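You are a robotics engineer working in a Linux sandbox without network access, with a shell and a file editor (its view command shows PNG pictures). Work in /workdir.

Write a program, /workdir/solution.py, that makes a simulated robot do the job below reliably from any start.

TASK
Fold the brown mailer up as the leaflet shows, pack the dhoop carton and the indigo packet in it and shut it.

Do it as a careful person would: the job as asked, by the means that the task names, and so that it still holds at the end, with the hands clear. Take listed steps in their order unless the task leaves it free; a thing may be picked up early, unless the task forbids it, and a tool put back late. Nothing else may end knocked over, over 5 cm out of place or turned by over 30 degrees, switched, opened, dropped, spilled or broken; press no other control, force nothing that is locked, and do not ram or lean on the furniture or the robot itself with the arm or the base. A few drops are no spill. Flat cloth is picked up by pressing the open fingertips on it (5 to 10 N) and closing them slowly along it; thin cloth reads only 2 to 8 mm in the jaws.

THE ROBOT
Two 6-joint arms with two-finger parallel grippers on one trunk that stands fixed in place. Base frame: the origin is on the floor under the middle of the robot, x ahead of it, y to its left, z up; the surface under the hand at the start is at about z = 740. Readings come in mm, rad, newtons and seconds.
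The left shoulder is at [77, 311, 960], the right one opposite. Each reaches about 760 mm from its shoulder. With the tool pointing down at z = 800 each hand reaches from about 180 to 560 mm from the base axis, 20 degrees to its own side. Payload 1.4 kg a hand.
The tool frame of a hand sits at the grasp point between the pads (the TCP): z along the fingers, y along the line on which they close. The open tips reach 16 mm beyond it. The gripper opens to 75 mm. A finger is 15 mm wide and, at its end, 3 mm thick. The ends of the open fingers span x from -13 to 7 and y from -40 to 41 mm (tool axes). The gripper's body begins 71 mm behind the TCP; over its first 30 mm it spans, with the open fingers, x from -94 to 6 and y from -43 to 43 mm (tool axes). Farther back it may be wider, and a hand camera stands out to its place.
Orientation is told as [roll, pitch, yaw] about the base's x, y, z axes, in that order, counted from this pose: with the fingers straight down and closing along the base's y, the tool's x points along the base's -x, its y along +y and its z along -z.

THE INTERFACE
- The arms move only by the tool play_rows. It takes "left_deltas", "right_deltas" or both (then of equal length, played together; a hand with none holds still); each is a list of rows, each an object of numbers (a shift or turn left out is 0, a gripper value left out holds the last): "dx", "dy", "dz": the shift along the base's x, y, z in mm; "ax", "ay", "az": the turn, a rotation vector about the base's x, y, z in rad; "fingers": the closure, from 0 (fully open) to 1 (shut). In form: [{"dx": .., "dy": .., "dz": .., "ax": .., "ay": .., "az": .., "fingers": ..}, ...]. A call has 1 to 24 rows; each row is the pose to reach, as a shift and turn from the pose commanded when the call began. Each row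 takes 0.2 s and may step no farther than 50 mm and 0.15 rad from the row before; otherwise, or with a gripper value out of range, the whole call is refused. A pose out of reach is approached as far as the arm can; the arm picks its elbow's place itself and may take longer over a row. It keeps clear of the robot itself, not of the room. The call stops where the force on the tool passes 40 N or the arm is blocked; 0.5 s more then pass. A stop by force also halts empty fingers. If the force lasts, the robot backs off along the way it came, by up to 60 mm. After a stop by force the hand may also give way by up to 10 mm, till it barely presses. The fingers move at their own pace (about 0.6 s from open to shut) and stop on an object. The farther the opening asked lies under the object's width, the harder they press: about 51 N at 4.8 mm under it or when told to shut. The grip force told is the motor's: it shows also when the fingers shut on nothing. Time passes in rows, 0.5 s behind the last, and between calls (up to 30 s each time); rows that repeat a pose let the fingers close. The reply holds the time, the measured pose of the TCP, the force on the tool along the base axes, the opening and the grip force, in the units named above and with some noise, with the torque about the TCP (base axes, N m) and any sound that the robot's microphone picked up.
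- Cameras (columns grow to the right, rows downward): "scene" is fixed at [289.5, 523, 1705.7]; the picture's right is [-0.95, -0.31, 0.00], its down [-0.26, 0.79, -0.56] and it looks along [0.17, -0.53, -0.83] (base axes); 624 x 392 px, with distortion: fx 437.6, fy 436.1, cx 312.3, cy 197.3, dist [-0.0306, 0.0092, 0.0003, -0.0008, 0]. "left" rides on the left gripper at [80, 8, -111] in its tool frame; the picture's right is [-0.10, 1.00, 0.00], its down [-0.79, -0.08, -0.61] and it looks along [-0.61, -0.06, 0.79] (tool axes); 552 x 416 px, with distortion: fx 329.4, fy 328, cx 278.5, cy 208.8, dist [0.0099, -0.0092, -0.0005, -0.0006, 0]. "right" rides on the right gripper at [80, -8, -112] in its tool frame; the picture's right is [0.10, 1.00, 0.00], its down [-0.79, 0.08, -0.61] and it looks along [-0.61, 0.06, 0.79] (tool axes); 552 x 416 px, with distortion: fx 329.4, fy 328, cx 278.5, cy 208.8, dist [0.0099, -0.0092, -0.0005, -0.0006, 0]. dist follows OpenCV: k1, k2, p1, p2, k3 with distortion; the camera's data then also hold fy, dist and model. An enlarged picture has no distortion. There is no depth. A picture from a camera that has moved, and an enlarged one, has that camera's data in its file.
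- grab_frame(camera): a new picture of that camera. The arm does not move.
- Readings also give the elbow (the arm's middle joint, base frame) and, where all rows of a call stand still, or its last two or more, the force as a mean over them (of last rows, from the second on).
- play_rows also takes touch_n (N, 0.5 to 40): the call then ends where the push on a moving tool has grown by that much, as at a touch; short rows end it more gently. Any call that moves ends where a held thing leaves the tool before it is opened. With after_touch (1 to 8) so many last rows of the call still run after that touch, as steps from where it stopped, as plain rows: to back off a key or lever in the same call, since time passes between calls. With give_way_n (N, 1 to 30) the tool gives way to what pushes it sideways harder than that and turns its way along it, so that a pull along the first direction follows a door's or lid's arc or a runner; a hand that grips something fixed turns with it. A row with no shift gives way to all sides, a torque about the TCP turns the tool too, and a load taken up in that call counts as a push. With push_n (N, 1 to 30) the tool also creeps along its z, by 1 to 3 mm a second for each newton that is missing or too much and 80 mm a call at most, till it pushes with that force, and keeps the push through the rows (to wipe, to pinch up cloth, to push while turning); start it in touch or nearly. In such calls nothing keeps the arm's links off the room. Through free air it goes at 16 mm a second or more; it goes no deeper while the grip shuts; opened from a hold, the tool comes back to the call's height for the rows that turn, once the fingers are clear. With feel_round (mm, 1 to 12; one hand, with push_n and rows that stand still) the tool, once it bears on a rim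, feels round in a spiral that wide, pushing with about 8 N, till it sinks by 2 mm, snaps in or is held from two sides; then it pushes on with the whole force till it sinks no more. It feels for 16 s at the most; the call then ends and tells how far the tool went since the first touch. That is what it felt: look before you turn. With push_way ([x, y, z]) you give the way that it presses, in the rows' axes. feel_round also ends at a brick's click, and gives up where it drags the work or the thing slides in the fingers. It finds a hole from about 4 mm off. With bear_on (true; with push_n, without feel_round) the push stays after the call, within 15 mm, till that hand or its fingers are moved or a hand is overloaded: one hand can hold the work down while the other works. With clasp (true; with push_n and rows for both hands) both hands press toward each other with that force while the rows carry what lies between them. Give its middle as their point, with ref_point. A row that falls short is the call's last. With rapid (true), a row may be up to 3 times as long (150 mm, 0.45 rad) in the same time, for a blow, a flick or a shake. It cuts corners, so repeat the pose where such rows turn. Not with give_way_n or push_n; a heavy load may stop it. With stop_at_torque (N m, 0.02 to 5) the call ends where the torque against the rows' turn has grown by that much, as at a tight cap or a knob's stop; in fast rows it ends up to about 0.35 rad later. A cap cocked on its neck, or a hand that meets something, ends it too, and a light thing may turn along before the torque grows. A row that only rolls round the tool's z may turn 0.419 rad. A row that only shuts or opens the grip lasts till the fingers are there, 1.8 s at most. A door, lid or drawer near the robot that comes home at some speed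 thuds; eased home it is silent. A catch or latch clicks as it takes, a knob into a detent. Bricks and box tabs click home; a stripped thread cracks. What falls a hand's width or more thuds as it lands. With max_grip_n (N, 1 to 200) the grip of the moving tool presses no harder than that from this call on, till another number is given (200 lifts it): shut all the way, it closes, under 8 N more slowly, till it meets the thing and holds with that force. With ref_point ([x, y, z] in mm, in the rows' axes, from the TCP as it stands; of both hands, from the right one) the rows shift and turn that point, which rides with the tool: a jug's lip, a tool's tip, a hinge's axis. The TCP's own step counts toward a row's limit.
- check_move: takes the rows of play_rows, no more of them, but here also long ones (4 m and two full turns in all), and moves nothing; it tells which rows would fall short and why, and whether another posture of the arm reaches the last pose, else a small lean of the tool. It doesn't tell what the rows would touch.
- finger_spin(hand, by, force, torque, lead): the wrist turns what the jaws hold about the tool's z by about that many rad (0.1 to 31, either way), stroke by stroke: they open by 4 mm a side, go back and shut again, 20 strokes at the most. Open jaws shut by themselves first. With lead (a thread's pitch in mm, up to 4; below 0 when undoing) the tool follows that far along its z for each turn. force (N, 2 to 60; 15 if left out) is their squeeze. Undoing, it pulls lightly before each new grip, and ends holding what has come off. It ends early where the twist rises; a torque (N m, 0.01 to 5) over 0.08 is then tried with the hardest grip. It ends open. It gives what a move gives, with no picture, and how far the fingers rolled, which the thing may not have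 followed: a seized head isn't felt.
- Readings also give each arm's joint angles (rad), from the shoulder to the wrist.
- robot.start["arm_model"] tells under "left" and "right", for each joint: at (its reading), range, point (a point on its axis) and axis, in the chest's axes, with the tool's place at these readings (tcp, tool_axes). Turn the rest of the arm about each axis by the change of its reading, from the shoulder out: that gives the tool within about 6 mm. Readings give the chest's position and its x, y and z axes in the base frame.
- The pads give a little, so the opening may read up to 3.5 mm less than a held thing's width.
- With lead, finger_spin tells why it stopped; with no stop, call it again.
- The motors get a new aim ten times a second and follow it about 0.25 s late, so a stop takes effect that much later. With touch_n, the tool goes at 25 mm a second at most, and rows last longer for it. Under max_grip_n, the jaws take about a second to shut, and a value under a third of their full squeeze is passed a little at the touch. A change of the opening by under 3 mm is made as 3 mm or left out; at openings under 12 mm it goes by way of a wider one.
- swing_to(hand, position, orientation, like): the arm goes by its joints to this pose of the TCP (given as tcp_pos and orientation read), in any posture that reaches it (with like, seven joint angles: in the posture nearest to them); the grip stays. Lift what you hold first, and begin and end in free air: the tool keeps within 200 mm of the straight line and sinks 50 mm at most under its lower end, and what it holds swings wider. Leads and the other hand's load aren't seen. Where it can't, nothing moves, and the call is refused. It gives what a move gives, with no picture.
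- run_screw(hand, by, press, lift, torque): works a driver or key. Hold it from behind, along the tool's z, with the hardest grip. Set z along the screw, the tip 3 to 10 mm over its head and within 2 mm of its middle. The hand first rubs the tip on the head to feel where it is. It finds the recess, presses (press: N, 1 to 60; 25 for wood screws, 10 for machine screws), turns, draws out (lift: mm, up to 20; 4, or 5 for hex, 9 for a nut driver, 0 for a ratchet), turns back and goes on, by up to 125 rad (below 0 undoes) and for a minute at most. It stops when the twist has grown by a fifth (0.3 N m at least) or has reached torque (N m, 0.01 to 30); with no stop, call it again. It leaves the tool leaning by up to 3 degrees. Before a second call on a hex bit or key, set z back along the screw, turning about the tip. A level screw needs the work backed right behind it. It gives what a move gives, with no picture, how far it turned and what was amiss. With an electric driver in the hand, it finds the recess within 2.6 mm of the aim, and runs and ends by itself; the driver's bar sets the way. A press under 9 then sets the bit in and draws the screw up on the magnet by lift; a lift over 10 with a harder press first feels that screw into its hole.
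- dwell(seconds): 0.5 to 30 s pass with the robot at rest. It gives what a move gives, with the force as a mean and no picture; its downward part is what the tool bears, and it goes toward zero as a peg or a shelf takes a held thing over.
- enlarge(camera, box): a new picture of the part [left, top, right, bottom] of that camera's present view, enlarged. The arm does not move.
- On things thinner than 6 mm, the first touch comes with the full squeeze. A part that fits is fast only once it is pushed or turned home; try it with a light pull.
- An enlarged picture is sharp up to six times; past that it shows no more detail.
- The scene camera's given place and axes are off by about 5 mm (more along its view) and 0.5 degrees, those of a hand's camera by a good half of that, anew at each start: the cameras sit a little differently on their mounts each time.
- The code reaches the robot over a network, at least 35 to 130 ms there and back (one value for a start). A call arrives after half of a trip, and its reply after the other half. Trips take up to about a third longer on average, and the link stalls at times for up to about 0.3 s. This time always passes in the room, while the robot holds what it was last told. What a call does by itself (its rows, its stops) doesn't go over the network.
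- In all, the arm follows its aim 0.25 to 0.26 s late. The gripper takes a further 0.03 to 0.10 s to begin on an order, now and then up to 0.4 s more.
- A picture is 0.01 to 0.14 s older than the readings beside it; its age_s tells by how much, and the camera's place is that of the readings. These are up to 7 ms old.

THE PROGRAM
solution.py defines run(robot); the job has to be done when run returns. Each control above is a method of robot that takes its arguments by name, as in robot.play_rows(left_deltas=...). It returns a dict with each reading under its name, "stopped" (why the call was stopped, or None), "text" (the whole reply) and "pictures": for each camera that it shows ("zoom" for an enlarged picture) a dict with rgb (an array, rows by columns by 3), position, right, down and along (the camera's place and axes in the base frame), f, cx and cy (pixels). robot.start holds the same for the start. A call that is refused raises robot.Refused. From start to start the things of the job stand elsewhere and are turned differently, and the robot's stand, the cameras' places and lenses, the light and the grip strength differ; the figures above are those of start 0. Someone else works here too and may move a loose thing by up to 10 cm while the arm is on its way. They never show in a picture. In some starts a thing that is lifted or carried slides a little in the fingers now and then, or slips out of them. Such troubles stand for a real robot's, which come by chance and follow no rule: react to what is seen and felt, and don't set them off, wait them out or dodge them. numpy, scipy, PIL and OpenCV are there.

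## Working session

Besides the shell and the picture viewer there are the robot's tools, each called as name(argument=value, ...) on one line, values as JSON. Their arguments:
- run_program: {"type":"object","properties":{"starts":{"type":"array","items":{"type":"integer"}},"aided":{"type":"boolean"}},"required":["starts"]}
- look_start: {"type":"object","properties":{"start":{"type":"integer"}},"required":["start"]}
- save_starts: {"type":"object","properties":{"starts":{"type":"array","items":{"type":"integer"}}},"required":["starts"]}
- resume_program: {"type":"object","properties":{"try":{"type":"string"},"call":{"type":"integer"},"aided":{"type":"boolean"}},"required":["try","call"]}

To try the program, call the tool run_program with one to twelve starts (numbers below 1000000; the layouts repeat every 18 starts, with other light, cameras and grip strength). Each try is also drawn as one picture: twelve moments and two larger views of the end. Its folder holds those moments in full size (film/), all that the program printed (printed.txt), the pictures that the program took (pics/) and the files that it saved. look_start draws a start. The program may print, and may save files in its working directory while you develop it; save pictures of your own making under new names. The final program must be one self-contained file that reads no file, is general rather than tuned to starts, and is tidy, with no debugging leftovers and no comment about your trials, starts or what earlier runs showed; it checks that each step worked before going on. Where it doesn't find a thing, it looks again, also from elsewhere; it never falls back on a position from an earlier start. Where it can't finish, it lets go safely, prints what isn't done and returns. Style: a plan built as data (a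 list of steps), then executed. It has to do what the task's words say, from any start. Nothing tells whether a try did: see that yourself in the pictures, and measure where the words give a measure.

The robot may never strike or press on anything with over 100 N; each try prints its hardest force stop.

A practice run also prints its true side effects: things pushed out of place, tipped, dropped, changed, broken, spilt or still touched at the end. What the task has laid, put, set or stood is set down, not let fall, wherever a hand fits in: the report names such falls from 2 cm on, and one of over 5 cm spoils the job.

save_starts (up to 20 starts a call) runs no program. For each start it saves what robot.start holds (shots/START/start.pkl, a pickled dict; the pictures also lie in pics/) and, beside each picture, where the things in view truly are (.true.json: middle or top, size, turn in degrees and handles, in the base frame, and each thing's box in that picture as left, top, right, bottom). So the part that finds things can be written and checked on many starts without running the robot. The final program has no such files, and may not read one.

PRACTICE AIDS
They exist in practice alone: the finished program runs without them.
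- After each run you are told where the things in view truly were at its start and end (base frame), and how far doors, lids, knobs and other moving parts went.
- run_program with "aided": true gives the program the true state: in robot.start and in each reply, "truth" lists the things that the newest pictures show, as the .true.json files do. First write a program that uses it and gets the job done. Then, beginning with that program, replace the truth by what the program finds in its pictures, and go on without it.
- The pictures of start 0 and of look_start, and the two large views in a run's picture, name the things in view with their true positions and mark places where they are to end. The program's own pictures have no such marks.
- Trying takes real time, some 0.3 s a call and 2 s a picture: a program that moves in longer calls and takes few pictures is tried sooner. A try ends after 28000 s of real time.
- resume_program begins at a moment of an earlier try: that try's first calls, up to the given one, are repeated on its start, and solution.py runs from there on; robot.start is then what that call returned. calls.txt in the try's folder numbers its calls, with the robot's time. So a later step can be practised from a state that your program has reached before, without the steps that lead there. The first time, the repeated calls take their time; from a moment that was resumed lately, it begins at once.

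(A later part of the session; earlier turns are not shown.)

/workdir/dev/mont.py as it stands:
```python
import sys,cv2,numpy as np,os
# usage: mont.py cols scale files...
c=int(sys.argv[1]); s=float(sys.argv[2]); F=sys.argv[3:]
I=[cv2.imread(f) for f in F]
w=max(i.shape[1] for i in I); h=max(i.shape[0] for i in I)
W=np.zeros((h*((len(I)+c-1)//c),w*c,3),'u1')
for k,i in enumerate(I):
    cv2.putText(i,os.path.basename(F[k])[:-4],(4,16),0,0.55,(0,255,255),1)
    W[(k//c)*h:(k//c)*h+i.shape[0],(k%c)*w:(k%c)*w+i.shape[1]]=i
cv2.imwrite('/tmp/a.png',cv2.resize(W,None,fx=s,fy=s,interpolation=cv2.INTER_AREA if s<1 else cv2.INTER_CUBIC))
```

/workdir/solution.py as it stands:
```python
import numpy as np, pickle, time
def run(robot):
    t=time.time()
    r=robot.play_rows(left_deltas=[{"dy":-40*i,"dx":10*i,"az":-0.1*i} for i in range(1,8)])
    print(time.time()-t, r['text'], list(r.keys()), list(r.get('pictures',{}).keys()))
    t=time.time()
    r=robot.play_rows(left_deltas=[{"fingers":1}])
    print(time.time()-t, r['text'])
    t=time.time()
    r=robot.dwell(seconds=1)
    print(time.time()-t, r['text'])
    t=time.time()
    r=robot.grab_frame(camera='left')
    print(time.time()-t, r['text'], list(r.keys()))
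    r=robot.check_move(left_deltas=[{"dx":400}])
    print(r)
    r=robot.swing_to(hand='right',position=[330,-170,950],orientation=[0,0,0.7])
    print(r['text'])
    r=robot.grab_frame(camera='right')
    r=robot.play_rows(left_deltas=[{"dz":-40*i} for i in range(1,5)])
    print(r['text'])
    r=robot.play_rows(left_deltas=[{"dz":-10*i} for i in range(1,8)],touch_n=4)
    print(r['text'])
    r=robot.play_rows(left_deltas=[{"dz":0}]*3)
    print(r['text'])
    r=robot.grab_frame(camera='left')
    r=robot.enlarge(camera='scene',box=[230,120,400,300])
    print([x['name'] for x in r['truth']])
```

View /tmp/a.png

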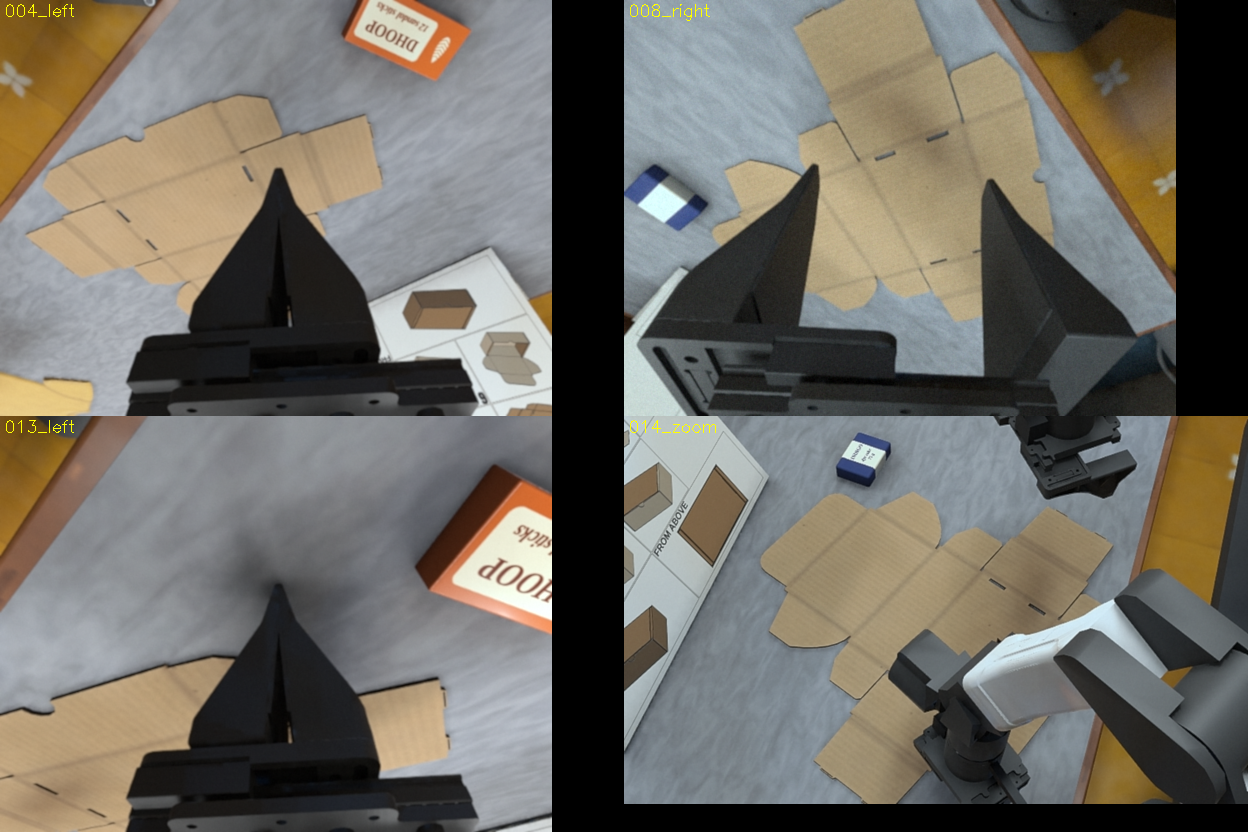

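```bash
cd /workdir; cat > dev/lib0.py <<'E'
import numpy as np, cv2, pickle, time
from scipy.spatial.transform import Rotation as Rot
R0=np.diag([-1.,1.,-1.])
def rv(v): return Rot.from_rotvec(v).as_matrix()
def logR(R): return Rot.from_matrix(R).as_rotvec()
def from_rpy(o): return Rot.from_euler('xyz',o).as_matrix()@R0
def to_rpy(R): return Rot.from_matrix(R@R0).as_euler('xyz')
def Rz(d): return rv([0,0,np.radians(d)])
def Ry(d): return rv([0,np.radians(d),0])
def Rx(d): return rv([np.radians(d),0,0])
A=lambda *a:np.array(a,float)
class Kin:
    def __init__(s,m,chest):
        idx=[0,1,3,4,5,6]; s.idx=idx
        s.at=np.array(m['at'])[idx]; s.rng=np.array(m['range'])[idx]
        s.pt=np.array(m['point'])[idx]+chest; s.ax=np.array(m['axis'])[idx]; s.ax/=np.linalg.norm(s.ax,axis=1)[:,None]
        s.tcp=np.array(m['tcp'])+chest; s.R=Rot.from_matrix(np.array(m['tool_axes']).T).as_matrix()
    def chain(s,q):
        R=np.eye(3); t=np.zeros(3); P=[];X=[];F=[]
        for i in range(6):
            P.append(R@s.pt[i]+t); X.append(R@s.ax[i])
            Ri=cv2.Rodrigues(s.ax[i]*(q[i]-s.at[i]))[0]
            t=R@(s.pt[i]-Ri@s.pt[i])+t; R=R@Ri; F.append((R,t))
        return R@s.tcp+t,R@s.R,np.array(P),np.array(X),F
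    def fk(s,q): return s.chain(q)[:2]
    def jac(s,q):
        p,R,P,X,_=s.chain(q)
        return p,R,np.vstack([np.cross(X,p-P).T,X.T])
    def ik(s,p,R,q=None,n=60):
        q=np.array(s.at if q is None else q,float); W=np.array([1,1,1,200,200,200.])
        for _ in range(n):
            pp,RR,J=s.jac(q); e=np.r_[p-pp,cv2.Rodrigues(R@RR.T)[0].ravel()]*W
            if np.abs(e).max()<0.02: break
            J=J*W[:,None]; d=np.linalg.solve(J.T@J+25*np.eye(6),J.T@e); d*=min(1,0.4/np.abs(d).max())
            q=np.clip(q+d,s.rng[:,0],s.rng[:,1])
        return q,float(np.linalg.norm(e))
def project(c,P):
    d=np.asarray(P,float)-c['position']; z=d@c['along']; x=d@c['right']/z; y=d@c['down']/z
    if 'dist' in c:
        k1,k2,p1,p2,k3=c['dist']; r=x*x+y*y; g=1+r*(k1+r*(k2+r*k3))
        x,y=x*g+2*p1*x*y+p2*(r+2*x*x),y*g+p1*(r+2*y*y)+2*p2*x*y
    return np.stack([x*c['f']+c['cx'],y*c.get('fy',c['f'])+c['cy']],-1),z
class Bot:
    def __init__(s,robot,state=None):
        s.r=robot; s.last=robot.start; s.lines=[]; s.n=0
        s.cmd={h:s.read(h) for h in ('left','right')}
        s.truth={}
        s.note(robot.start)
        if 'arm_model' in robot.start:
            s.kin={h:Kin(robot.start['arm_model'][h],np.array(robot.start['chest position'])) for h in s.cmd}
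    def note(s,r):
        if 'left_tcp_pos' in r: s.last=r
        for t in r.get('truth',[]): s.truth[t['name'].replace('brown mailer ','')]=t
        return r
    def log(s,*a):
        t=' '.join(str(np.round(x,1).tolist()) if isinstance(x,(np.ndarray,float,np.floating)) else str(x) for x in a)
        open('log.txt','a').write(t+'\n')
    def read(s,h): return np.array(s.last[h+'_tcp_pos']),from_rpy(s.last[h+'_orientation'])
    def q(s,h): return np.array(s.last[h+'_joint angles'])[[0,1,3,4,5,6]]
    def force(s,h): return np.array(s.last.get(h+'_mean force',s.last[h+'_ft_force']))
    def go(s,v=40,w=0.13,hold=0,opt={},**paths):
        """paths: hand=[(p,R[,fingers]),...], all of equal length"""
        H=list(paths); rows={h:[] for h in H}; cur={h:s.cmd[h] for h in H}
        for k in range(len(paths[H[0]])):
            n=1
            for h in H:
                p,R=paths[h][k][:2]
                n=max(n,int(np.ceil(np.linalg.norm(p-cur[h][0])/v)),int(np.ceil(np.linalg.norm(logR(R@cur[h][1].T))/w)))
            for h in H:
                p,R=paths[h][k][:2]; f=paths[h][k][2] if len(paths[h][k])>2 else None
                d=logR(R@cur[h][1].T)
                for i in range(1,n+1): rows[h].append((cur[h][0]+(p-cur[h][0])*i/n,rv(d*i/n)@cur[h][1],f))
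                cur[h]=(p,R)
        for h in H: rows[h]+=[rows[h][-1]]*hold
        for a in range(0,len(rows[H[0]]),24):
            kw={}
            for h in H:
                L=[]
                for p,R,f in rows[h][a:a+24]:
                    d=p-s.cmd[h][0]; e=logR(R@s.cmd[h][1].T)
                    r=dict(zip(('dx','dy','dz','ax','ay','az'),map(float,np.r_[d,e])))
                    if f is not None: r['fingers']=float(f)
                    L.append(r)
                kw[h+'_deltas']=L
            r=s.note(s.r.play_rows(**kw,**opt)); s.n+=1
            if r['stopped']:
                s.log('STOP',r['stopped'][:110])
                for h in H:
                    pts=[s.cmd[h]]+[x[:2] for x in rows[h][a:a+24]]; m=s.read(h)[0]; best=None
                    for (p0,Ra),(p1,Rb) in zip(pts,pts[1:]):
                        t=np.clip((m-p0)@(p1-p0)/max((p1-p0)@(p1-p0),1e-9),0,1); c=p0+t*(p1-p0); e=np.linalg.norm(c-m)
                        if best is None or e<best[0]: best=(e,c,rv(t*logR(Rb@Ra.T))@Ra)
                    s.cmd[h]=best[1:]
                return r
            for h in H: s.cmd[h]=rows[h][a:a+24][-1][:2]
            extra=[l for l in r['text'].split('\n') if not l.startswith(('clock','left_','right_','chest','left joints','right joints'))]
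            if extra: s.log('  >>',' | '.join(extra)[:300])
        return r
    def grab(s,c):
        r=s.note(s.r.grab_frame(camera=c)); return r['pictures'][c]
    def zoom(s,c,box):
        r=s.note(s.r.enlarge(camera=c,box=[float(b) for b in box])); return r['pictures']['zoom']
    def zoom_at(s,P,half,name=None):
        c=s.r.start['pictures']['scene'] if not hasattr(s,'scene') else s.scene
        (x,y),z=project(c,P); w=half*c['f']/z
        p=s.zoom('scene',[max(0,x-w*1.3),max(0,y-w*.8),min(623,x+w*1.3),min(391,y+w*.8)])
        if name: cv2.imwrite(name+'.png',p['rgb'][...,::-1])
        return p
E
cat > dev/e1.py <<'E'
def run(robot):
    b=Bot(robot); D=[]; rng=np.random.default_rng(1)
    c=np.array(b.truth['brown mailer']['centre'])
    for h,sg in (('left',1),('right',-1)):
        home=b.cmd[h]; n=0
        while n<16:
            R=Rz(rng.uniform(-25,25))@Rx(rng.uniform(-40,40))@Ry(rng.uniform(-35,35))@Rz(-sg*rng.uniform(-30,130))@R0
            look=R@A(-.61,0,.79)
            if look[2]>-0.6: continue
            cam=c+A(rng.uniform(-30,60),rng.uniform(-60,60),0)-(R@A(-.45,0,.89))*rng.uniform(220,330)
            p=cam-R@A(80,0,-111)
            body=p+R@A(-94,0,-71)
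            if p[2]<800 or body[2]<830 or p[0]>480 or body[0]>540 or cam[0]<200: continue
            q,e=b.kin[h].ik(p,R,b.q(h))
            if e>0.1 or (np.minimum(q-b.kin[h].rng[:,0],b.kin[h].rng[:,1]-q)<0.15).any(): continue
            up=b.cmd[h][0].copy(); up[2]=max(up[2],p[2],880); 
            b.go(**{h:[(p,R,0)]},hold=3)
            pic=b.grab(h); n+=1
            D.append(dict(h=h,q=b.q(h),read=b.read(h),cmd=b.cmd[h],pic=pic,f=b.force(h)))
        b.go(**{h:[(home[0],home[1])]})
    pickle.dump(dict(D=D,truth=b.truth,model=robot.start['arm_model'],scene=robot.start['pictures']['scene']),open('cal.pkl','wb'))
E
cat dev/lib0.py dev/e1.py > solution.py
```

```text
(no output)
```

run_program(starts=[5,7,13], aided=true)

```text
start 5: the program ran to its end; ended at 90 s after 66 calls; force stops 0; side effects: none; picture: runs/005_start5/film.png
truly, at the start (base frame, mm): brown mailer middle [393.0, 37.0, 741.0], turned -84.0 degrees; dhoop carton middle [391.0, 367.0, 749.0], turned 173.0 degrees; brown mailer inside top [397.0, 37.0, 743.0], turned -84.0 degrees; indigo packet middle [427.0, -303.0, 751.0], turned -109.0 degrees; brown mailer left wall top middle [376.0, 198.0, 741.0], turned to 0.0 degrees (shut 90.0, open 0.0); brown mailer left inner wall middle [373.0, 233.0, 741.0], turned to 0.0 degrees (shut 90.0, open 0.0); brown mailer left outer wall middle [380.0, 162.0, 741.0], turned to -0.0 degrees (shut 90.0, open 0.0); brown mailer left front ear middle [294.0, 142.0, 741.0], turned to -0.0 degrees (shut 90.0, open 0.0); brown mailer right front ear middle [317.0, -86.0, 741.0], turned to -0.0 degrees (shut 90.0, open 0.0); brown mailer left back ear middle [468.0, 160.0, 741.0], turned to 0.0 degrees (shut 90.0, open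 0.0); brown mailer front wall middle [304.0, 28.0, 741.0], turned to 0.0 degrees (shut 90.0, open 0.0); brown mailer right outer wall middle [406.0, -88.0, 741.0], turned to -0.0 degrees (shut 90.0, open 0.0); brown mailer right wall top middle [409.0, -124.0, 741.0], turned to 0.0 degrees (shut 90.0, open 0.0); brown mailer right inner wall middle [413.0, -159.0, 741.0], turned to 0.0 degrees (shut 90.0, open 0.0); brown mailer back wall middle [481.0, 46.0, 741.0], turned to -0.0 degrees (shut 90.0, open 0.0); brown mailer left lid wing middle [558.0, 161.0, 741.0], turned to 0.0 degrees (shut 90.0, open 0.0)
truly, at the end (base frame, mm): brown mailer middle [393.0, 37.0, 741.0], turned -84.0 degrees; dhoop carton middle [391.0, 367.0, 749.0], turned 173.0 degrees; brown mailer inside top [397.0, 37.0, 743.0], turned -84.0 degrees; indigo packet middle [427.0, -303.0, 751.0], turned -109.0 degrees; brown mailer left back ear middle [468.0, 160.0, 741.0], turned to 0.0 degrees (shut 90.0, open 0.0); brown mailer left outer wall middle [380.0, 162.0, 741.0], turned to -0.0 degrees (shut 90.0, open 0.0); brown mailer left wall top middle [376.0, 198.0, 741.0], turned to 0.0 degrees (shut 90.0, open 0.0); brown mailer back wall middle [481.0, 46.0, 741.0], turned to -0.0 degrees (shut 90.0, open 0.0); brown mailer left inner wall middle [373.0, 233.0, 741.0], turned to 0.0 degrees (shut 90.0, open 0.0); brown mailer left front ear middle [294.0, 142.0, 741.0], turned to -0.0 degrees (shut 90.0, open 0.0); brown mailer left lid wing middle [558.0, 161.0, 741.0], turned to 0.0 degrees (shut 90.0, open 0.0); brown mailer front wall middle [304.0, 28.0, 741.0], turned to 0.0 degrees (shut 90.0, open 0.0); brown mailer lid middle [568.0, 55.0, 741.0], turned to -0.0 degrees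 (shut 90.0, open 0.0); brown mailer right back ear middle [492.0, -68.0, 741.0], turned to 0.0 degrees (shut 90.0, open 0.0); brown mailer right outer wall middle [406.0, -88.0, 741.0], turned to -0.0 degrees (shut 90.0, open 0.0); brown mailer tuck flap middle [652.0, 64.0, 741.0], turned to -0.0 degrees (shut 90.0, open 0.0)
truly, parts that move: brown mailer left wall top turns from 90 (shut) to 0 (open) degrees: 0 at the start, 0 to 0 on the way, 0 at the end; brown mailer left inner wall turns from 90 (shut) to 0 (open) degrees: 0 at the start, 0 to 0 on the way, 0 at the end; brown mailer left outer wall turns from 90 (shut) to 0 (open) degrees: -0 at the start, -0 to -0 on the way, -0 at the end; brown mailer left front ear turns from 90 (shut) to 0 (open) degrees: -0 at the start, -0 to -0 on the way, -0 at the end; brown mailer right front ear turns from 90 (shut) to 0 (open) degrees: -0 at the start, -0 to -0 on the way, -0 at the end; brown mailer left back ear turns from 90 (shut) to 0 (open) degrees: 0 at the start, 0 to 0 on the way, 0 at the end; brown mailer front wall turns from 90 (shut) to 0 (open) degrees: 0 at the start, 0 to 0 on the way, 0 at the end; brown mailer right outer wall turns from 90 (shut) to 0 (open) degrees: -0 at the start, -0 to -0 on the way, -0 at the end

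start 7: the program ran to its end; ended at 97 s after 66 calls; force stops 0; side effects: none; picture: runs/005_start7/film.png
truly, at the start (base frame, mm): brown mailer middle [373.0, -28.0, 741.0], turned -92.0 degrees; dhoop carton middle [501.0, 294.0, 749.0], turned 176.0 degrees; brown mailer inside top [377.0, -28.0, 743.0], turned -92.0 degrees; indigo packet middle [449.0, -332.0, 751.0], turned 78.0 degrees; brown mailer left front ear middle [289.0, 90.0, 741.0], turned to -0.0 degrees (shut 90.0, open 0.0); brown mailer left wall top middle [378.0, 134.0, 741.0], turned to 0.0 degrees (shut 90.0, open 0.0); brown mailer left outer wall middle [377.0, 98.0, 741.0], turned to -0.0 degrees (shut 90.0, open 0.0); brown mailer left inner wall middle [379.0, 169.0, 741.0], turned to 0.0 degrees (shut 90.0, open 0.0); brown mailer front wall middle [284.0, -25.0, 741.0], turned to 0.0 degrees (shut 90.0, open 0.0); brown mailer left back ear middle [464.0, 84.0, 741.0], turned to 0.0 degrees (shut 90.0, open 0.0); brown mailer back wall middle [462.0, -31.0, 741.0], turned to -0.0 degrees (shut 90.0, open 0.0); brown mailer left lid wing middle [553.0, 72.0, 741.0], turned to 0.0 degrees (shut 90.0, open 0.0); brown mailer right front ear middle [281.0, -140.0, 741.0], turned to -0.0 degrees (shut 90.0, open 0.0); brown mailer right outer wall middle [369.0, -154.0, 741.0], turned to -0.0 degrees (shut 90.0, open 0.0); brown mailer lid middle [549.0, -34.0, 741.0], turned to -0.0 degrees (shut 90.0, open 0.0); brown mailer right back ear middle [457.0, -146.0, 741.0], turned to 0.0 degrees (shut 90.0, open 0.0)
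truly, at the end (base frame, mm): brown mailer middle [373.0, -28.0, 741.0], turned -92.0 degrees; dhoop carton middle [501.0, 294.0, 749.0], turned 176.0 degrees; brown mailer inside top [377.0, -28.0, 743.0], turned -92.0 degrees; indigo packet middle [449.0, -332.0, 751.0], turned 78.0 degrees; brown mailer left front ear middle [289.0, 90.0, 741.0], turned to -0.0 degrees (shut 90.0, open 0.0); brown mailer left outer wall middle [377.0, 98.0, 741.0], turned to -0.0 degrees (shut 90.0, open 0.0); brown mailer left wall top middle [378.0, 134.0, 741.0], turned to 0.0 degrees (shut 90.0, open 0.0); brown mailer left inner wall middle [379.0, 169.0, 741.0], turned to 0.0 degrees (shut 90.0, open 0.0); brown mailer front wall middle [284.0, -25.0, 741.0], turned to 0.0 degrees (shut 90.0, open 0.0); brown mailer left back ear middle [464.0, 84.0, 741.0], turned to 0.0 degrees (shut 90.0, open 0.0); brown mailer back wall middle [462.0, -31.0, 741.0], turned to -0.0 degrees (shut 90.0, open 0.0); brown mailer left lid wing middle [553.0, 72.0, 741.0], turned to 0.0 degrees (shut 90.0, open 0.0); brown mailer right front ear middle [281.0, -140.0, 741.0], turned to -0.0 degrees (shut 90.0, open 0.0); brown mailer lid middle [549.0, -34.0, 741.0], turned to -0.0 degrees (shut 90.0, open 0.0); brown mailer right outer wall middle [369.0, -154.0, 741.0], turned to -0.0 degrees (shut 90.0, open 0.0); brown mailer right back ear middle [457.0, -146.0, 741.0], turned to 0.0 degrees (shut 90.0, open 0.0)
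truly, parts that move: brown mailer left front ear turns from 90 (shut) to 0 (open) degrees: -0 at the start, -0 to -0 on the way, -0 at the end; brown mailer left wall top turns from 90 (shut) to 0 (open) degrees: 0 at the start, 0 to 0 on the way, 0 at the end; brown mailer left outer wall turns from 90 (shut) to 0 (open) degrees: -0 at the start, -0 to -0 on the way, -0 at the end; brown mailer left inner wall turns from 90 (shut) to 0 (open) degrees: 0 at the start, 0 to 0 on the way, 0 at the end; brown mailer front wall turns from 90 (shut) to 0 (open) degrees: 0 at the start, 0 to 0 on the way, 0 at the end; brown mailer left back ear turns from 90 (shut) to 0 (open) degrees: 0 at the start, 0 to 0 on the way, 0 at the end; brown mailer back wall turns from 90 (shut) to 0 (open) degrees: -0 at the start, -0 to -0 on the way, -0 at the end; brown mailer left lid wing turns from 90 (shut) to 0 (open) degrees: 0 at the start, 0 to 0 on the way, 0 at the end

start 13: the program ran to its end; ended at 99 s after 67 calls; force stops 0; side effects: none; picture: runs/005_start13/film.png
truly, at the start (base frame, mm): brown mailer middle [398.0, 63.0, 741.0], turned -79.0 degrees; dhoop carton middle [610.0, 297.0, 749.0], turned -57.0 degrees; brown mailer inside top [402.0, 63.0, 743.0], turned -79.0 degrees; indigo packet middle [539.0, -246.0, 751.0], turned -125.0 degrees; brown mailer right front ear middle [335.0, -67.0, 741.0], turned to -0.0 degrees (shut 90.0, open 0.0); brown mailer right outer wall middle [423.0, -61.0, 741.0], turned to -0.0 degrees (shut 90.0, open 0.0); brown mailer right wall top middle [430.0, -96.0, 741.0], turned to 0.0 degrees (shut 90.0, open 0.0); brown mailer right inner wall middle [437.0, -131.0, 741.0], turned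 to 0.0 degrees (shut 90.0, open 0.0); brown mailer front wall middle [311.0, 45.0, 741.0], turned to 0.0 degrees (shut 90.0, open 0.0); brown mailer right back ear middle [507.0, -33.0, 741.0], turned to 0.0 degrees (shut 90.0, open 0.0); brown mailer back wall middle [486.0, 80.0, 741.0], turned to -0.0 degrees (shut 90.0, open 0.0); brown mailer left front ear middle [290.0, 158.0, 741.0], turned to -0.0 degrees (shut 90.0, open 0.0); brown mailer left outer wall middle [374.0, 186.0, 741.0], turned to -0.0 degrees (shut 90.0, open 0.0); brown mailer right lid wing middle [593.0, -6.0, 741.0], turned to 0.0 degrees (shut 90.0, open 0.0); brown mailer left inner wall middle [360.0, 256.0, 741.0], turned to 0.0 degrees (shut 90.0, open 0.0); brown mailer lid middle [571.0, 97.0, 741.0], turned to -0.0 degrees (shut 90.0, open 0.0)
truly, at the end (base frame, mm): brown mailer middle [398.0, 63.0, 741.0], turned -79.0 degrees; dhoop carton middle [610.0, 297.0, 749.0], turned -57.0 degrees; brown mailer inside top [402.0, 63.0, 743.0], turned -79.0 degrees; indigo packet middle [539.0, -246.0, 751.0], turned -125.0 degrees; brown mailer right front ear middle [335.0, -67.0, 741.0], turned to -0.0 degrees (shut 90.0, open 0.0); brown mailer right wall top middle [430.0, -96.0, 741.0], turned to 0.0 degrees (shut 90.0, open 0.0); brown mailer right inner wall middle [437.0, -131.0, 741.0], turned to 0.0 degrees (shut 90.0, open 0.0); brown mailer right outer wall middle [423.0, -61.0, 741.0], turned to -0.0 degrees (shut 90.0, open 0.0); brown mailer front wall middle [311.0, 45.0, 741.0], turned to 0.0 degrees (shut 90.0, open 0.0); brown mailer right back ear middle [507.0, -33.0, 741.0], turned to 0.0 degrees (shut 90.0, open 0.0); brown mailer back wall middle [486.0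, 80.0, 741.0], turned to -0.0 degrees (shut 90.0, open 0.0); brown mailer left front ear middle [290.0, 158.0, 741.0], turned to -0.0 degrees (shut 90.0, open 0.0); brown mailer left inner wall middle [360.0, 256.0, 741.0], turned to 0.0 degrees (shut 90.0, open 0.0); brown mailer right lid wing middle [593.0, -6.0, 741.0], turned to 0.0 degrees (shut 90.0, open 0.0); brown mailer left wall top middle [367.0, 221.0, 741.0], turned to 0.0 degrees (shut 90.0, open 0.0); brown mailer left outer wall middle [374.0, 186.0, 741.0], turned to -0.0 degrees (shut 90.0, open 0.0)
truly, parts that move: brown mailer right front ear turns from 90 (shut) to 0 (open) degrees: -0 at the start, -0 to -0 on the way, -0 at the end; brown mailer right outer wall turns from 90 (shut) to 0 (open) degrees: -0 at the start, -0 to -0 on the way, -0 at the end; brown mailer right wall top turns from 90 (shut) to 0 (open) degrees: 0 at the start, 0 to 0 on the way, 0 at the end; brown mailer right inner wall turns from 90 (shut) to 0 (open) degrees: 0 at the start, 0 to 0 on the way, 0 at the end; brown mailer front wall turns from 90 (shut) to 0 (open) degrees: 0 at the start, 0 to 0 on the way, 0 at the end; brown mailer right back ear turns from 90 (shut) to 0 (open) degrees: 0 at the start, 0 to 0 on the way, 0 at the end; brown mailer back wall turns from 90 (shut) to 0 (open) degrees: -0 at the start, -0 to -0 on the way, -0 at the end; brown mailer left front ear turns from 90 (shut) to 0 (open) degrees: -0 at the start, -0 to -0 on the way, -0 at the end
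```

```bash
cd /workdir; cat > dev/blank.py <<'E'
import numpy as np, cv2
# half outline (v>=0) of the flat blank, from the front notch to the tuck flap
HALF=[(-111,0),(-113,6),(-117,9.5),(-121.4,10.5),(-121.4,90),(-119.4,90),(-117.5,117),(-103.5,141.5),(-63,141.5),(-59.3,137.5),(-59.3,90),None,
 (-57.5,97),(-57.5,158.4),(-53.3,158.4),(-50.5,226.5),(50.5,226.5),(53.3,158.4),(57.5,158.4),(57.5,97),None,
 (59.3,90),(59.3,137.5),(63,141.5),(103.5,141.5),(117.5,117),(119.4,90),None,(123.5,82.2),(125,91),(129,101),(135.5,110),(144,118.5),(155,127.5),(169.5,137.5),(203.5,137.5),(222.8,82.2),(229.5,82.2),(229.5,77),(266,77),(274.5,75.3),(281.5,70.6),(286.3,63.5),(288,55),(288,0)]
def outline(step=4):
    P=[];N=[]
    segs=[(a,b) for a,b in zip(HALF,HALF[1:]) if a and b]
    for u0,u1 in((17.5,41.5),(-41.5,-17.5)):
        pass
    for a,b in segs:
        a=np.array(a,float);b=np.array(b,float);L=np.linalg.norm(b-a)
        if L<7: continue
        if abs(abs(a[0])-58.4)<1.2 and abs(abs(b[0])-58.4)<1.2 and max(a[1],b[1])<159:
            if max(a[1],b[1])<150: continue
            a[1]=max(a[1],143);b[1]=max(b[1],143);L=np.linalg.norm(b-a)
        n=max(1,int(L/step)); t=(b-a)/L
        for i in range(n):
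            p=a+(b-a)*(i+.5)/n
            for s in(1,-1): P.append((p[0],s*p[1],0)); N.append((-t[1],s*t[0],0))
    return np.array(P),np.array(N)
E
cat > dev/cal.py <<'E'
import sys; sys.path.insert(0,'dev')
from lib0 import *; from blank import *
from scipy.ndimage import map_coordinates
from scipy.optimize import least_squares
def cardness(rgb):
    f=cv2.GaussianBlur(rgb.astype('f'),(0,0),0.7); r,g,b=f[...,0],f[...,1],f[...,2]
    s=(r-b)/(r+b+8); h=(g-b)/(np.maximum(r-b,1))
    return (r-b), (s>0.12)&(s<0.40)&(h>0.42)&(h<0.78)&(r>60), f.sum(2)
def moved(c,x,about):
    R=rv(x[3:]); d=dict(c); d['position']=R@(c['position']-about)+about+x[:3]
    for k in('right','down','along'): d[k]=R@c[k]
    return d
def ortho(c):
    M=Rot.from_matrix(np.array([c['right'],c['down'],c['along']]).T).as_matrix(); d=dict(c); d['right'],d['down'],d['along']=M.T; return d
def fit(pic,P,N,tcp,dbg=None):
    pic=ortho(pic); y,m,lum=cardness(pic['rgb']); H,W=y.shape; x=np.zeros(6)
    dark=cv2.dilate((lum<150).astype('u1'),np.ones((1,1)))
    dark=cv2.dilate(cv2.morphologyEx(dark,cv2.MORPH_OPEN,np.ones((7,7))),np.ones((7,7)))
    for rad in(30,20,12,6,3,3):
        c=moved(pic,x,tcp); a,_=project(c,P); n=project(c,P+N)[0]-a; n/=np.linalg.norm(n,axis=1)[:,None]
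        t=project(c,P+np.cross(N,[0,0,1]))[0]-a; nn=np.c_[t[:,1],-t[:,0]]; nn/=np.linalg.norm(nn,axis=1)[:,None]; n=nn*np.sign((nn*n).sum(1))[:,None]
        s=np.arange(-rad-3,rad+3.1,.5); Q=a[:,None]+s[None,:,None]*n[:,None]; co=[Q[...,1],Q[...,0]]
        Y=map_coordinates(y,co,order=1); M=map_coordinates(m.astype('f'),co,order=1); Dk=map_coordinates(dark.astype('f'),co,order=1,cval=1)
        G=(Y[:,4:-8]-Y[:,8:-4])*(M[:,:-12]>.5)*(M[:,12:]<.5)*(Dk[:,6:-6]<.1); ss=s[6:-6]
        k=(G*np.exp(-.5*(ss/rad)**2)).argmax(1); I=np.arange(len(k)); ok=(G[I,k]>15)&(k>0)&(k<len(ss)-1); k=k.clip(1,len(ss)-2)
        g0,g1,g2=G[I,k-1],G[I,k],G[I,k+1]; d=ss[k]+.25*np.clip((g0-g2)/np.minimum(g0-2*g1+g2,-1e-6),-1,1)
        T=a+d[:,None]*n
        f=lambda x:np.r_[((project(moved(pic,x,tcp),P[ok])[0]-T[ok])*n[ok]).sum(1),x[:3]/30,x[3:]/.3]
        r=least_squares(f,x,loss='cauchy',f_scale=rad/6); x=r.x
    if dbg is not None:
        im=pic['rgb'][...,::-1].copy()
        for p,o in zip(project(moved(pic,x,tcp),P)[0],ok): cv2.circle(im,tuple(map(int,p)),1,(0,255,0) if o else (0,0,255),-1)
        cv2.imwrite(dbg,im)
    e=r.fun[:-6]; J=r.jac
    return x,ok.sum(),np.median(abs(e)),np.sqrt(np.diag(np.linalg.inv(J.T@J)))*.5
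def mailer_frame(T):
    K={'left inner wall':(0,165.1),'right inner wall':(0,-165.1),'left wall top':(0,158.4),'right wall top':(0,-158.4),'tuck flap':(230.8,0),'lid':(121.5,0),'left outer wall':(0,93.3),'right outer wall':(0,-93.3),'front wall':(-56.4,0),'back wall':(56.4,0)}
    a=np.array([K[k] for k in K if k in T]); b=np.array([T[k]['pivot'][:2] for k in K if k in T])
    za=(a-a.mean(0))@[1,1j]; zb=(b-b.mean(0))@[1,1j]; th=np.angle((zb*za.conj()).sum()); R=Rz(np.degrees(th))
    return np.r_[b.mean(0)-R[:2,:2]@a.mean(0),742.8],R
if __name__=='__main__':
    out={}
    for d in sys.argv[1:]:
        Z=pickle.load(open(d+'/cal.pkl','rb')); o,R=mailer_frame(Z['truth']); P,N=outline(); P=P@R.T+o; N=N@R.T
        for i,s in enumerate(Z['D']):
            x,n,e,sd=fit(s['pic'],P,N,s['read'][0],f'/tmp/c{i:02d}.png'); s['x']=x; s['n']=n; s['sd']=sd; s['e']=e
            if d==sys.argv[-1]: print(s['h'][0],n,round(e,2),x[:3].round(1),np.degrees(x[3:]).round(1),'cmd-read',(s['cmd'][0]-s['read'][0]).round(1))
            s['pic'].pop('rgb')
        out[d]=Z
    pickle.dump(out,open('/tmp/calout.pkl','wb'))
E
python3 dev/cal.py runs/005_start5 runs/005_start7 runs/005_start13; python3 dev/mont.py 4 0.7 /tmp/c0[0-3].png /tmp/c2[0-3].png
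```

```text
Traceback (most recent call last):
  File "/workdir/dev/cal.py", line 46, in <module>
    x,n,e,sd=fit(s['pic'],P,N,s['read'][0],f'/tmp/c{i:02d}.png'); s['x']=x; s['n']=n; s['sd']=sd; s['e']=e
             ~~~^^^^^^^^^^^^^^^^^^^^^^^^^^^^^^^^^^^^^^^^^^^^^^^^
  File "/workdir/dev/cal.py", line 32, in fit
    for p,o in zip(project(moved(pic,x,tcp),P)[0],ok): cv2.circle(im,tuple(map(int,p)),1,(0,255,0) if o else (0,0,255),-1)
                                                       ~~~~~~~~~~^^^^^^^^^^^^^^^^^^^^^^^^^^^^^^^^^^^^^^^^^^^^^^^^^^^^^^^^^
cv2.error: OpenCV(4.12.0) :-1: error: (-5:Bad argument) in function 'circle'
> Overload resolution failed:
>  - Can't parse 'center'. Sequence item with index 0 has a wrong type
>  - Can't parse 'center'. Sequence item with index 0 has a wrong type
```

View /tmp/a.png

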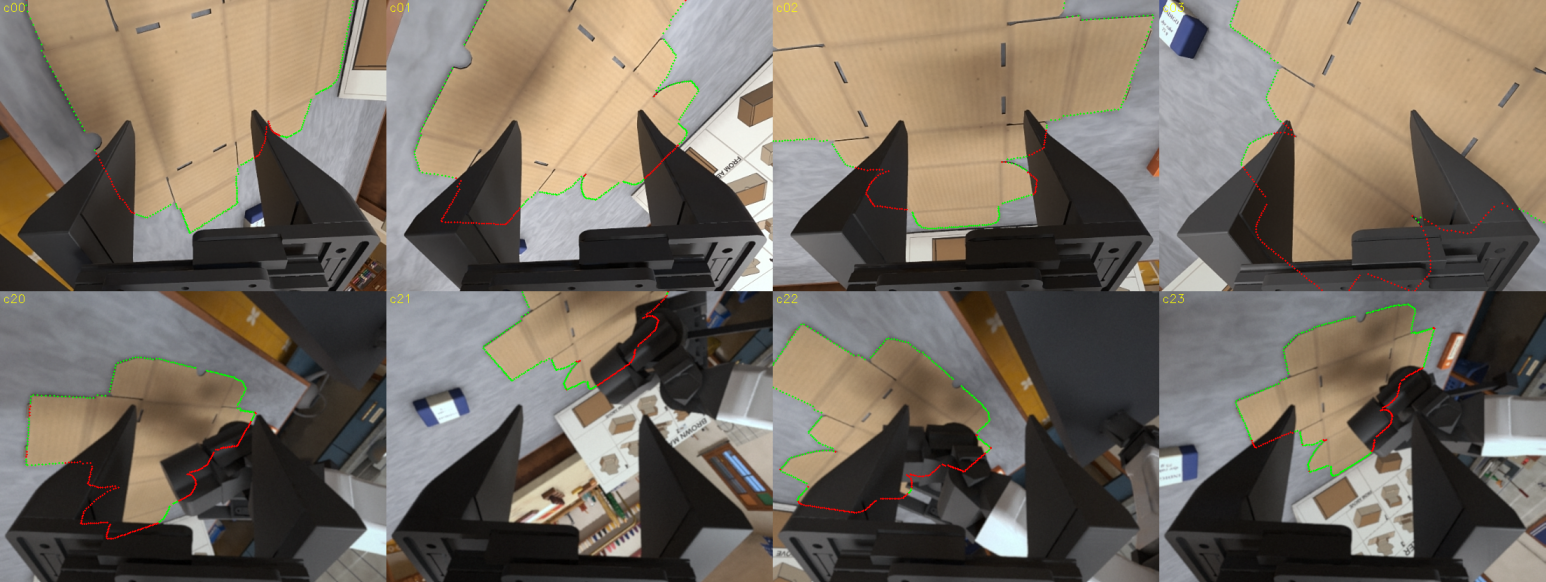

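```bash
cd /workdir; sed -i 's/tuple(map(int,p)),1/tuple(map(int,p.clip(-99,999))),1/' dev/cal.py; python3 dev/cal.py runs/005_start5 runs/005_start7 runs/005_start13; cat runs/005_start*/log.txt | cut -c1-200
```

```text
l 188 0.23 [ 2.4  9.9 -6.2] [ 1.1  3.2 -0.4] cmd-read [ 2.5 -0.6 -0.9]
l 212 0.19 [ 0.1  7.2 -5.9] [ 1.   3.  -0.1] cmd-read [-2.6 -2.4  1.6]
l 213 0.2 [ 0.2  7.2 -6.1] [ 1.   3.  -0.1] cmd-read [41.8 13.6 -5.7]
l 136 0.21 [ 3.2  5.9 -8.3] [ 0.1  4.2 -0.8] cmd-read [48.9 11.6  2.4]
l 111 0.17 [ 4.1 10.5 -4.3] [1.9 3.2 0.5] cmd-read [47.7 11.9  1.3]
l 131 0.18 [-0.3  4.5 -4.3] [-0.4  3.  -0.6] cmd-read [49.7 12.3  0.6]
l 132 0.19 [ 0.9  6.3 -4.3] [-0.3  3.2 -0.2] cmd-read [ 27.9 -24.3  13.7]
l 252 0.18 [ 3.5  6.7 -9.6] [ 1.9  2.  -1.3] cmd-read [ 28.7 -24.2  14.6]
l 171 0.2 [ 2.8  6.7 -9. ] [ 1.6  2.4 -1.4] cmd-read [ 29.4 -24.2  13.4]
l 154 0.11 [ 3.2  4.1 -8.2] [ 1.3  2.1 -2.1] cmd-read [27.9 25.8  4.6]
l 201 0.25 [-3.5  7.7 -2.9] [ 0.1  2.5 -0.5] cmd-read [28.5 24.9  6.2]
l 170 0.2 [-1.6 11.9 -5.8] [ 0.3  2.8 -0.4] cmd-read [ 22.6 -19.7  13.1]
l 124 0.24 [-1.1  7.   0.8] [-1.   3.1  0.3] cmd-read [ 21.5 -17.   23.7]
l 233 0.24 [-3.8  4.3 -2.4] [-0.5  2.5 -0.1] cmd-read [ 23.6 -16.2  23.8]
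l 187 0.2 [0.1 2.8 2.2] [-1.4  2.1  0.6] cmd-read [ 21.6 -16.3  20.3]
l 168 0.2 [-1.2 10.2 -7. ] [ 0.4  2.9 -0.1] cmd-read [ 19.6 -24.2  13.7]
r 224 0.18 [-3.  -3.6 -3.2] [ 0.2 -0.1  4.5] cmd-read [-1.9  2.3 -1.6]
r 177 0.11 [ 0.5 -4.8 -4.5] [0.  0.8 4.2] cmd-read [  4.9  52.6 -36.6]
r 211 0.13 [-5.3 -0.9 -1.6] [-0.4 -2.3  3.8] cmd-read [-17.7  44.5 -23.4]
r 162 0.25 [ 0.9 -4.5 -3.7] [1.1 0.3 4.1] cmd-read [ -9.2  44.4 -28.6]
r 149 0.14 [-5.4 -2.2 -3.4] [-1.1  1.1  4.4] cmd-read [ -8.7  45.5 -26.5]
r 259 0.22 [-0.8 -2.  -3.2] [ 1.1 -0.2  4.4] cmd-read [ -9.1  43.8 -30.3]
r 202 0.16 [-4.9  0.1  0.2] [-0.1 -1.9  3.9] cmd-read [-15.4  49.2 -36.7]
r 184 0.22 [ 1.3 -3.1 -3. ] [-1.6  1.6  3.9] cmd-read [-14.2  49.5 -39.9]
r 223 0.18 [-5.6 -1.2 -1.8] [ 0.2 -1.2  4.4] cmd-read [-13.5  49.5 -34.8]
r 222 0.19 [ 0.7 -4.5 -4.4] [0.6 0.4 4.1] cmd-read [ -1.1  60.2 -50.1]
r 195 0.13 [-4.5 -2.3 -4.7] [-1.3 -1.1  4.5] cmd-read [  2.1  60.3 -45.3]
r 162 0.1 [-6.9  1.2 -2.6] [-1.1 -1.6  4.3] cmd-read [ 16.2  53.8 -24.8]
r 265 0.16 [ 1.1 -2.6 -3.1] [-0.7 -1.9  4. ] cmd-read [ 13.8  51.8 -26.9]
r 263 0.16 [ 1.6 -4.2 -3.7] [-1.9  1.   4.3] cmd-read [ 15.7  54.9 -28.1]
r 252 0.15 [ 1.7 -1.9 -3. ] [-2.1  0.   4.7] cmd-read [ 15.   53.6 -26. ]
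r 215 0.15 [-5.6 -0.9 -4.4] [-1.6 -0.4  4.4] cmd-read [ 14.1  54.1 -30.3]
  >> left hand out of reach, approached as far as the arm can: row 5 (row 5: the arm would meet the other arm; short by 2.0 mm and 0.14 rad)
  >> left hand out of reach, approached as far as the arm can: row 1 (row 1: the arm would meet the other arm; short by 6.0 mm and 0.122 rad)
  >> left hand out of reach, approached as far as the arm can: row 13 (row 13: joint 6 at its end (1 is at the shoulder); short by 6.0 mm and 0.14 rad)
  >> left hand out of reach, approached as far as the arm can: row 2 (row 2: joint 6 at its end (1 is at the shoulder); short by 4.0 mm and 0.087 rad)
  >> left hand out of reach, approached as far as the arm can: row 4 (row 4: joint 3 at its end (1 is at the shoulder); short by 16.0 mm and 0.122 rad)
  >> left hand out of reach, approached as far as the arm can: row 5 (row 5: the arm would meet the other arm; short by 5.0 mm and 0.14 rad)
  >> left hand out of reach, approached as far as the arm can: row 18 (row 18: joint 6 at its end (1 is at the shoulder); short by 4.0 mm and 0.157 rad)
  >> left hand out of reach, approached as far as the arm can: row 12 (row 12: the arm would meet the other arm; short by 10.0 mm and 0.122 rad)
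  >> right hand out of reach, approached as far as the arm can: row 7 (row 7: joint 4 at its end (1 is at the shoulder); short by 5.0 mm and 0.122 rad)
  >> right hand out of reach, approached as far as the arm can: row 14 (row 14: joint 6 at its end (1 is at the shoulder); short by 5.0 mm and 0.105 rad)
  >> right hand out of reach, approached as far as the arm can: row 13 (row 13: joint 4 at its end (1 is at the shoulder); short by 9.0 mm and 0.14 rad)
  >> right hand out of reach, approached as far as the arm can: row 12 (row 12: joint 6 at its end (1 is at the shoulder); short by 2.0 mm and 0.105 rad)
  >> right hand out of reach, approached as far as the arm can: row 8 (row 8: joint 4 at its end (1 is at the shoulder); short by 4.0 mm and 0.14 rad)
  >> right hand out of reach, approached as far as the arm can: row 6 (row 6: joint 6 at its end (1 is at the shoulder); short by 2.0 mm and 0.087 rad)
  >> left hand out of reach, approached as far as the arm can: row 9 (row 9: the arm would meet the other arm; short by 4.0 mm and 0.035 rad)
  >> left hand out of reach, approached as far as the arm can: row 8 (row 8: joint 4 at its end (1 is at the shoulder); short by 3.0 mm and 0.07 rad)
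  >> left hand out of reach, approached as far as the arm can: row 7 (row 7: joint 4 at its end (1 is at the shoulder); short by 6.0 mm and 0.052 rad)
  >> left hand out of reach, approached as far as the arm can: row 7 (row 7: joint 4 at its end (1 is at the shoulder); short by 9.0 mm and 0.052 rad)
  >> left hand out of reach, approached as far as the arm can: row 1 (row 1: joint 4 at its end (1 is at the shoulder); short by 3.0 mm and 0.07 rad)
  >> left hand out of reach, approached as far as the arm can: row 9 (row 9: the arm would meet the other arm; short by 2.0 mm and 0.07 rad)
  >> left hand out of reach, approached as far as the arm can: row 2 (row 2: the arm would meet the other arm; short by 2.0 mm and 0.07 rad)
  >> left hand out of reach, approached as far as the arm can: row 11 (row 11: joint 6 at its end (1 is at the shoulder); short by 9.0 mm and 0.157 rad)
  >> left hand out of reach, approached as far as the arm can: row 1 (row 1: joint 6 at its end (1 is at the shoulder); short by 6.0 mm and 0.105 rad)
  >> left hand out of reach, approached as far as the arm can: row 10 (row 10: the arm would meet the other arm; short by 4.0 mm and 0.052 rad)
  >> left hand out of reach, approached as far as the arm can: row 2 (row 2: the arm would meet the other arm; short by 33.0 mm and 0.087 rad)
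  >> right hand out of reach, approached as far as the arm can: row 1 (row 1: the arm would meet the other arm; short by 32.0 mm and 0.105 rad)
  >> right hand out of reach, approached as far as the arm can: row 2 (row 2: the arm would meet the other arm; short by 4.0 mm and 0.07 rad)
  >> right hand out of reach, approached as far as the arm can: row 18 (row 18: joint 2 at its end (1 is at the shoulder); short by 6.0 mm and 0.105 rad)
  >> right hand out of reach, approached as far as the arm can: row 11 (row 11: joint 4 at its end (1 is at the shoulder); short by 7.0 mm and 0.105 rad)
  >> right hand out of reach, approached as far as the arm can: row 12 (row 12: joint 6 at its end (1 is at the shoulder); short by 2.0 mm and 0.052 rad)
  >> right hand out of reach, approached as far as the arm can: row 2 (row 2: the arm would meet the other arm; short by 13.0 mm and 0.035 rad)
  >> right hand out of reach, approached as far as the arm can: row 8 (row 8: joint 4 at its end (1 is at the shoulder); short by 6.0 mm and 0.052 rad)
  >> left hand out of reach, approached as far as the arm can: row 11 (row 11: joint 4 at its end (1 is at the shoulder); short by 3.0 mm and 0.07 rad)
  >> left hand out of reach, approached as far as the arm can: row 2 (row 2: joint 6 at its end (1 is at the shoulder); short by 10.0 mm and 0.14 rad)
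  >> right hand out of reach, approached as far as the arm can: row 12 (row 12: the arm would meet the other arm; short by 3.0 mm and 0.175 rad)
  >> right hand out of reach, approached as far as the arm can: row 12 (row 12: joint 4 at its end (1 is at the shoulder); short by 3.0 mm and 0.052 rad)
  >> right hand out of reach, approached as far as the arm can: row 9 (row 9: joint 6 at its end (1 is at the shoulder); short by 4.0 mm and 0.122 rad)
```

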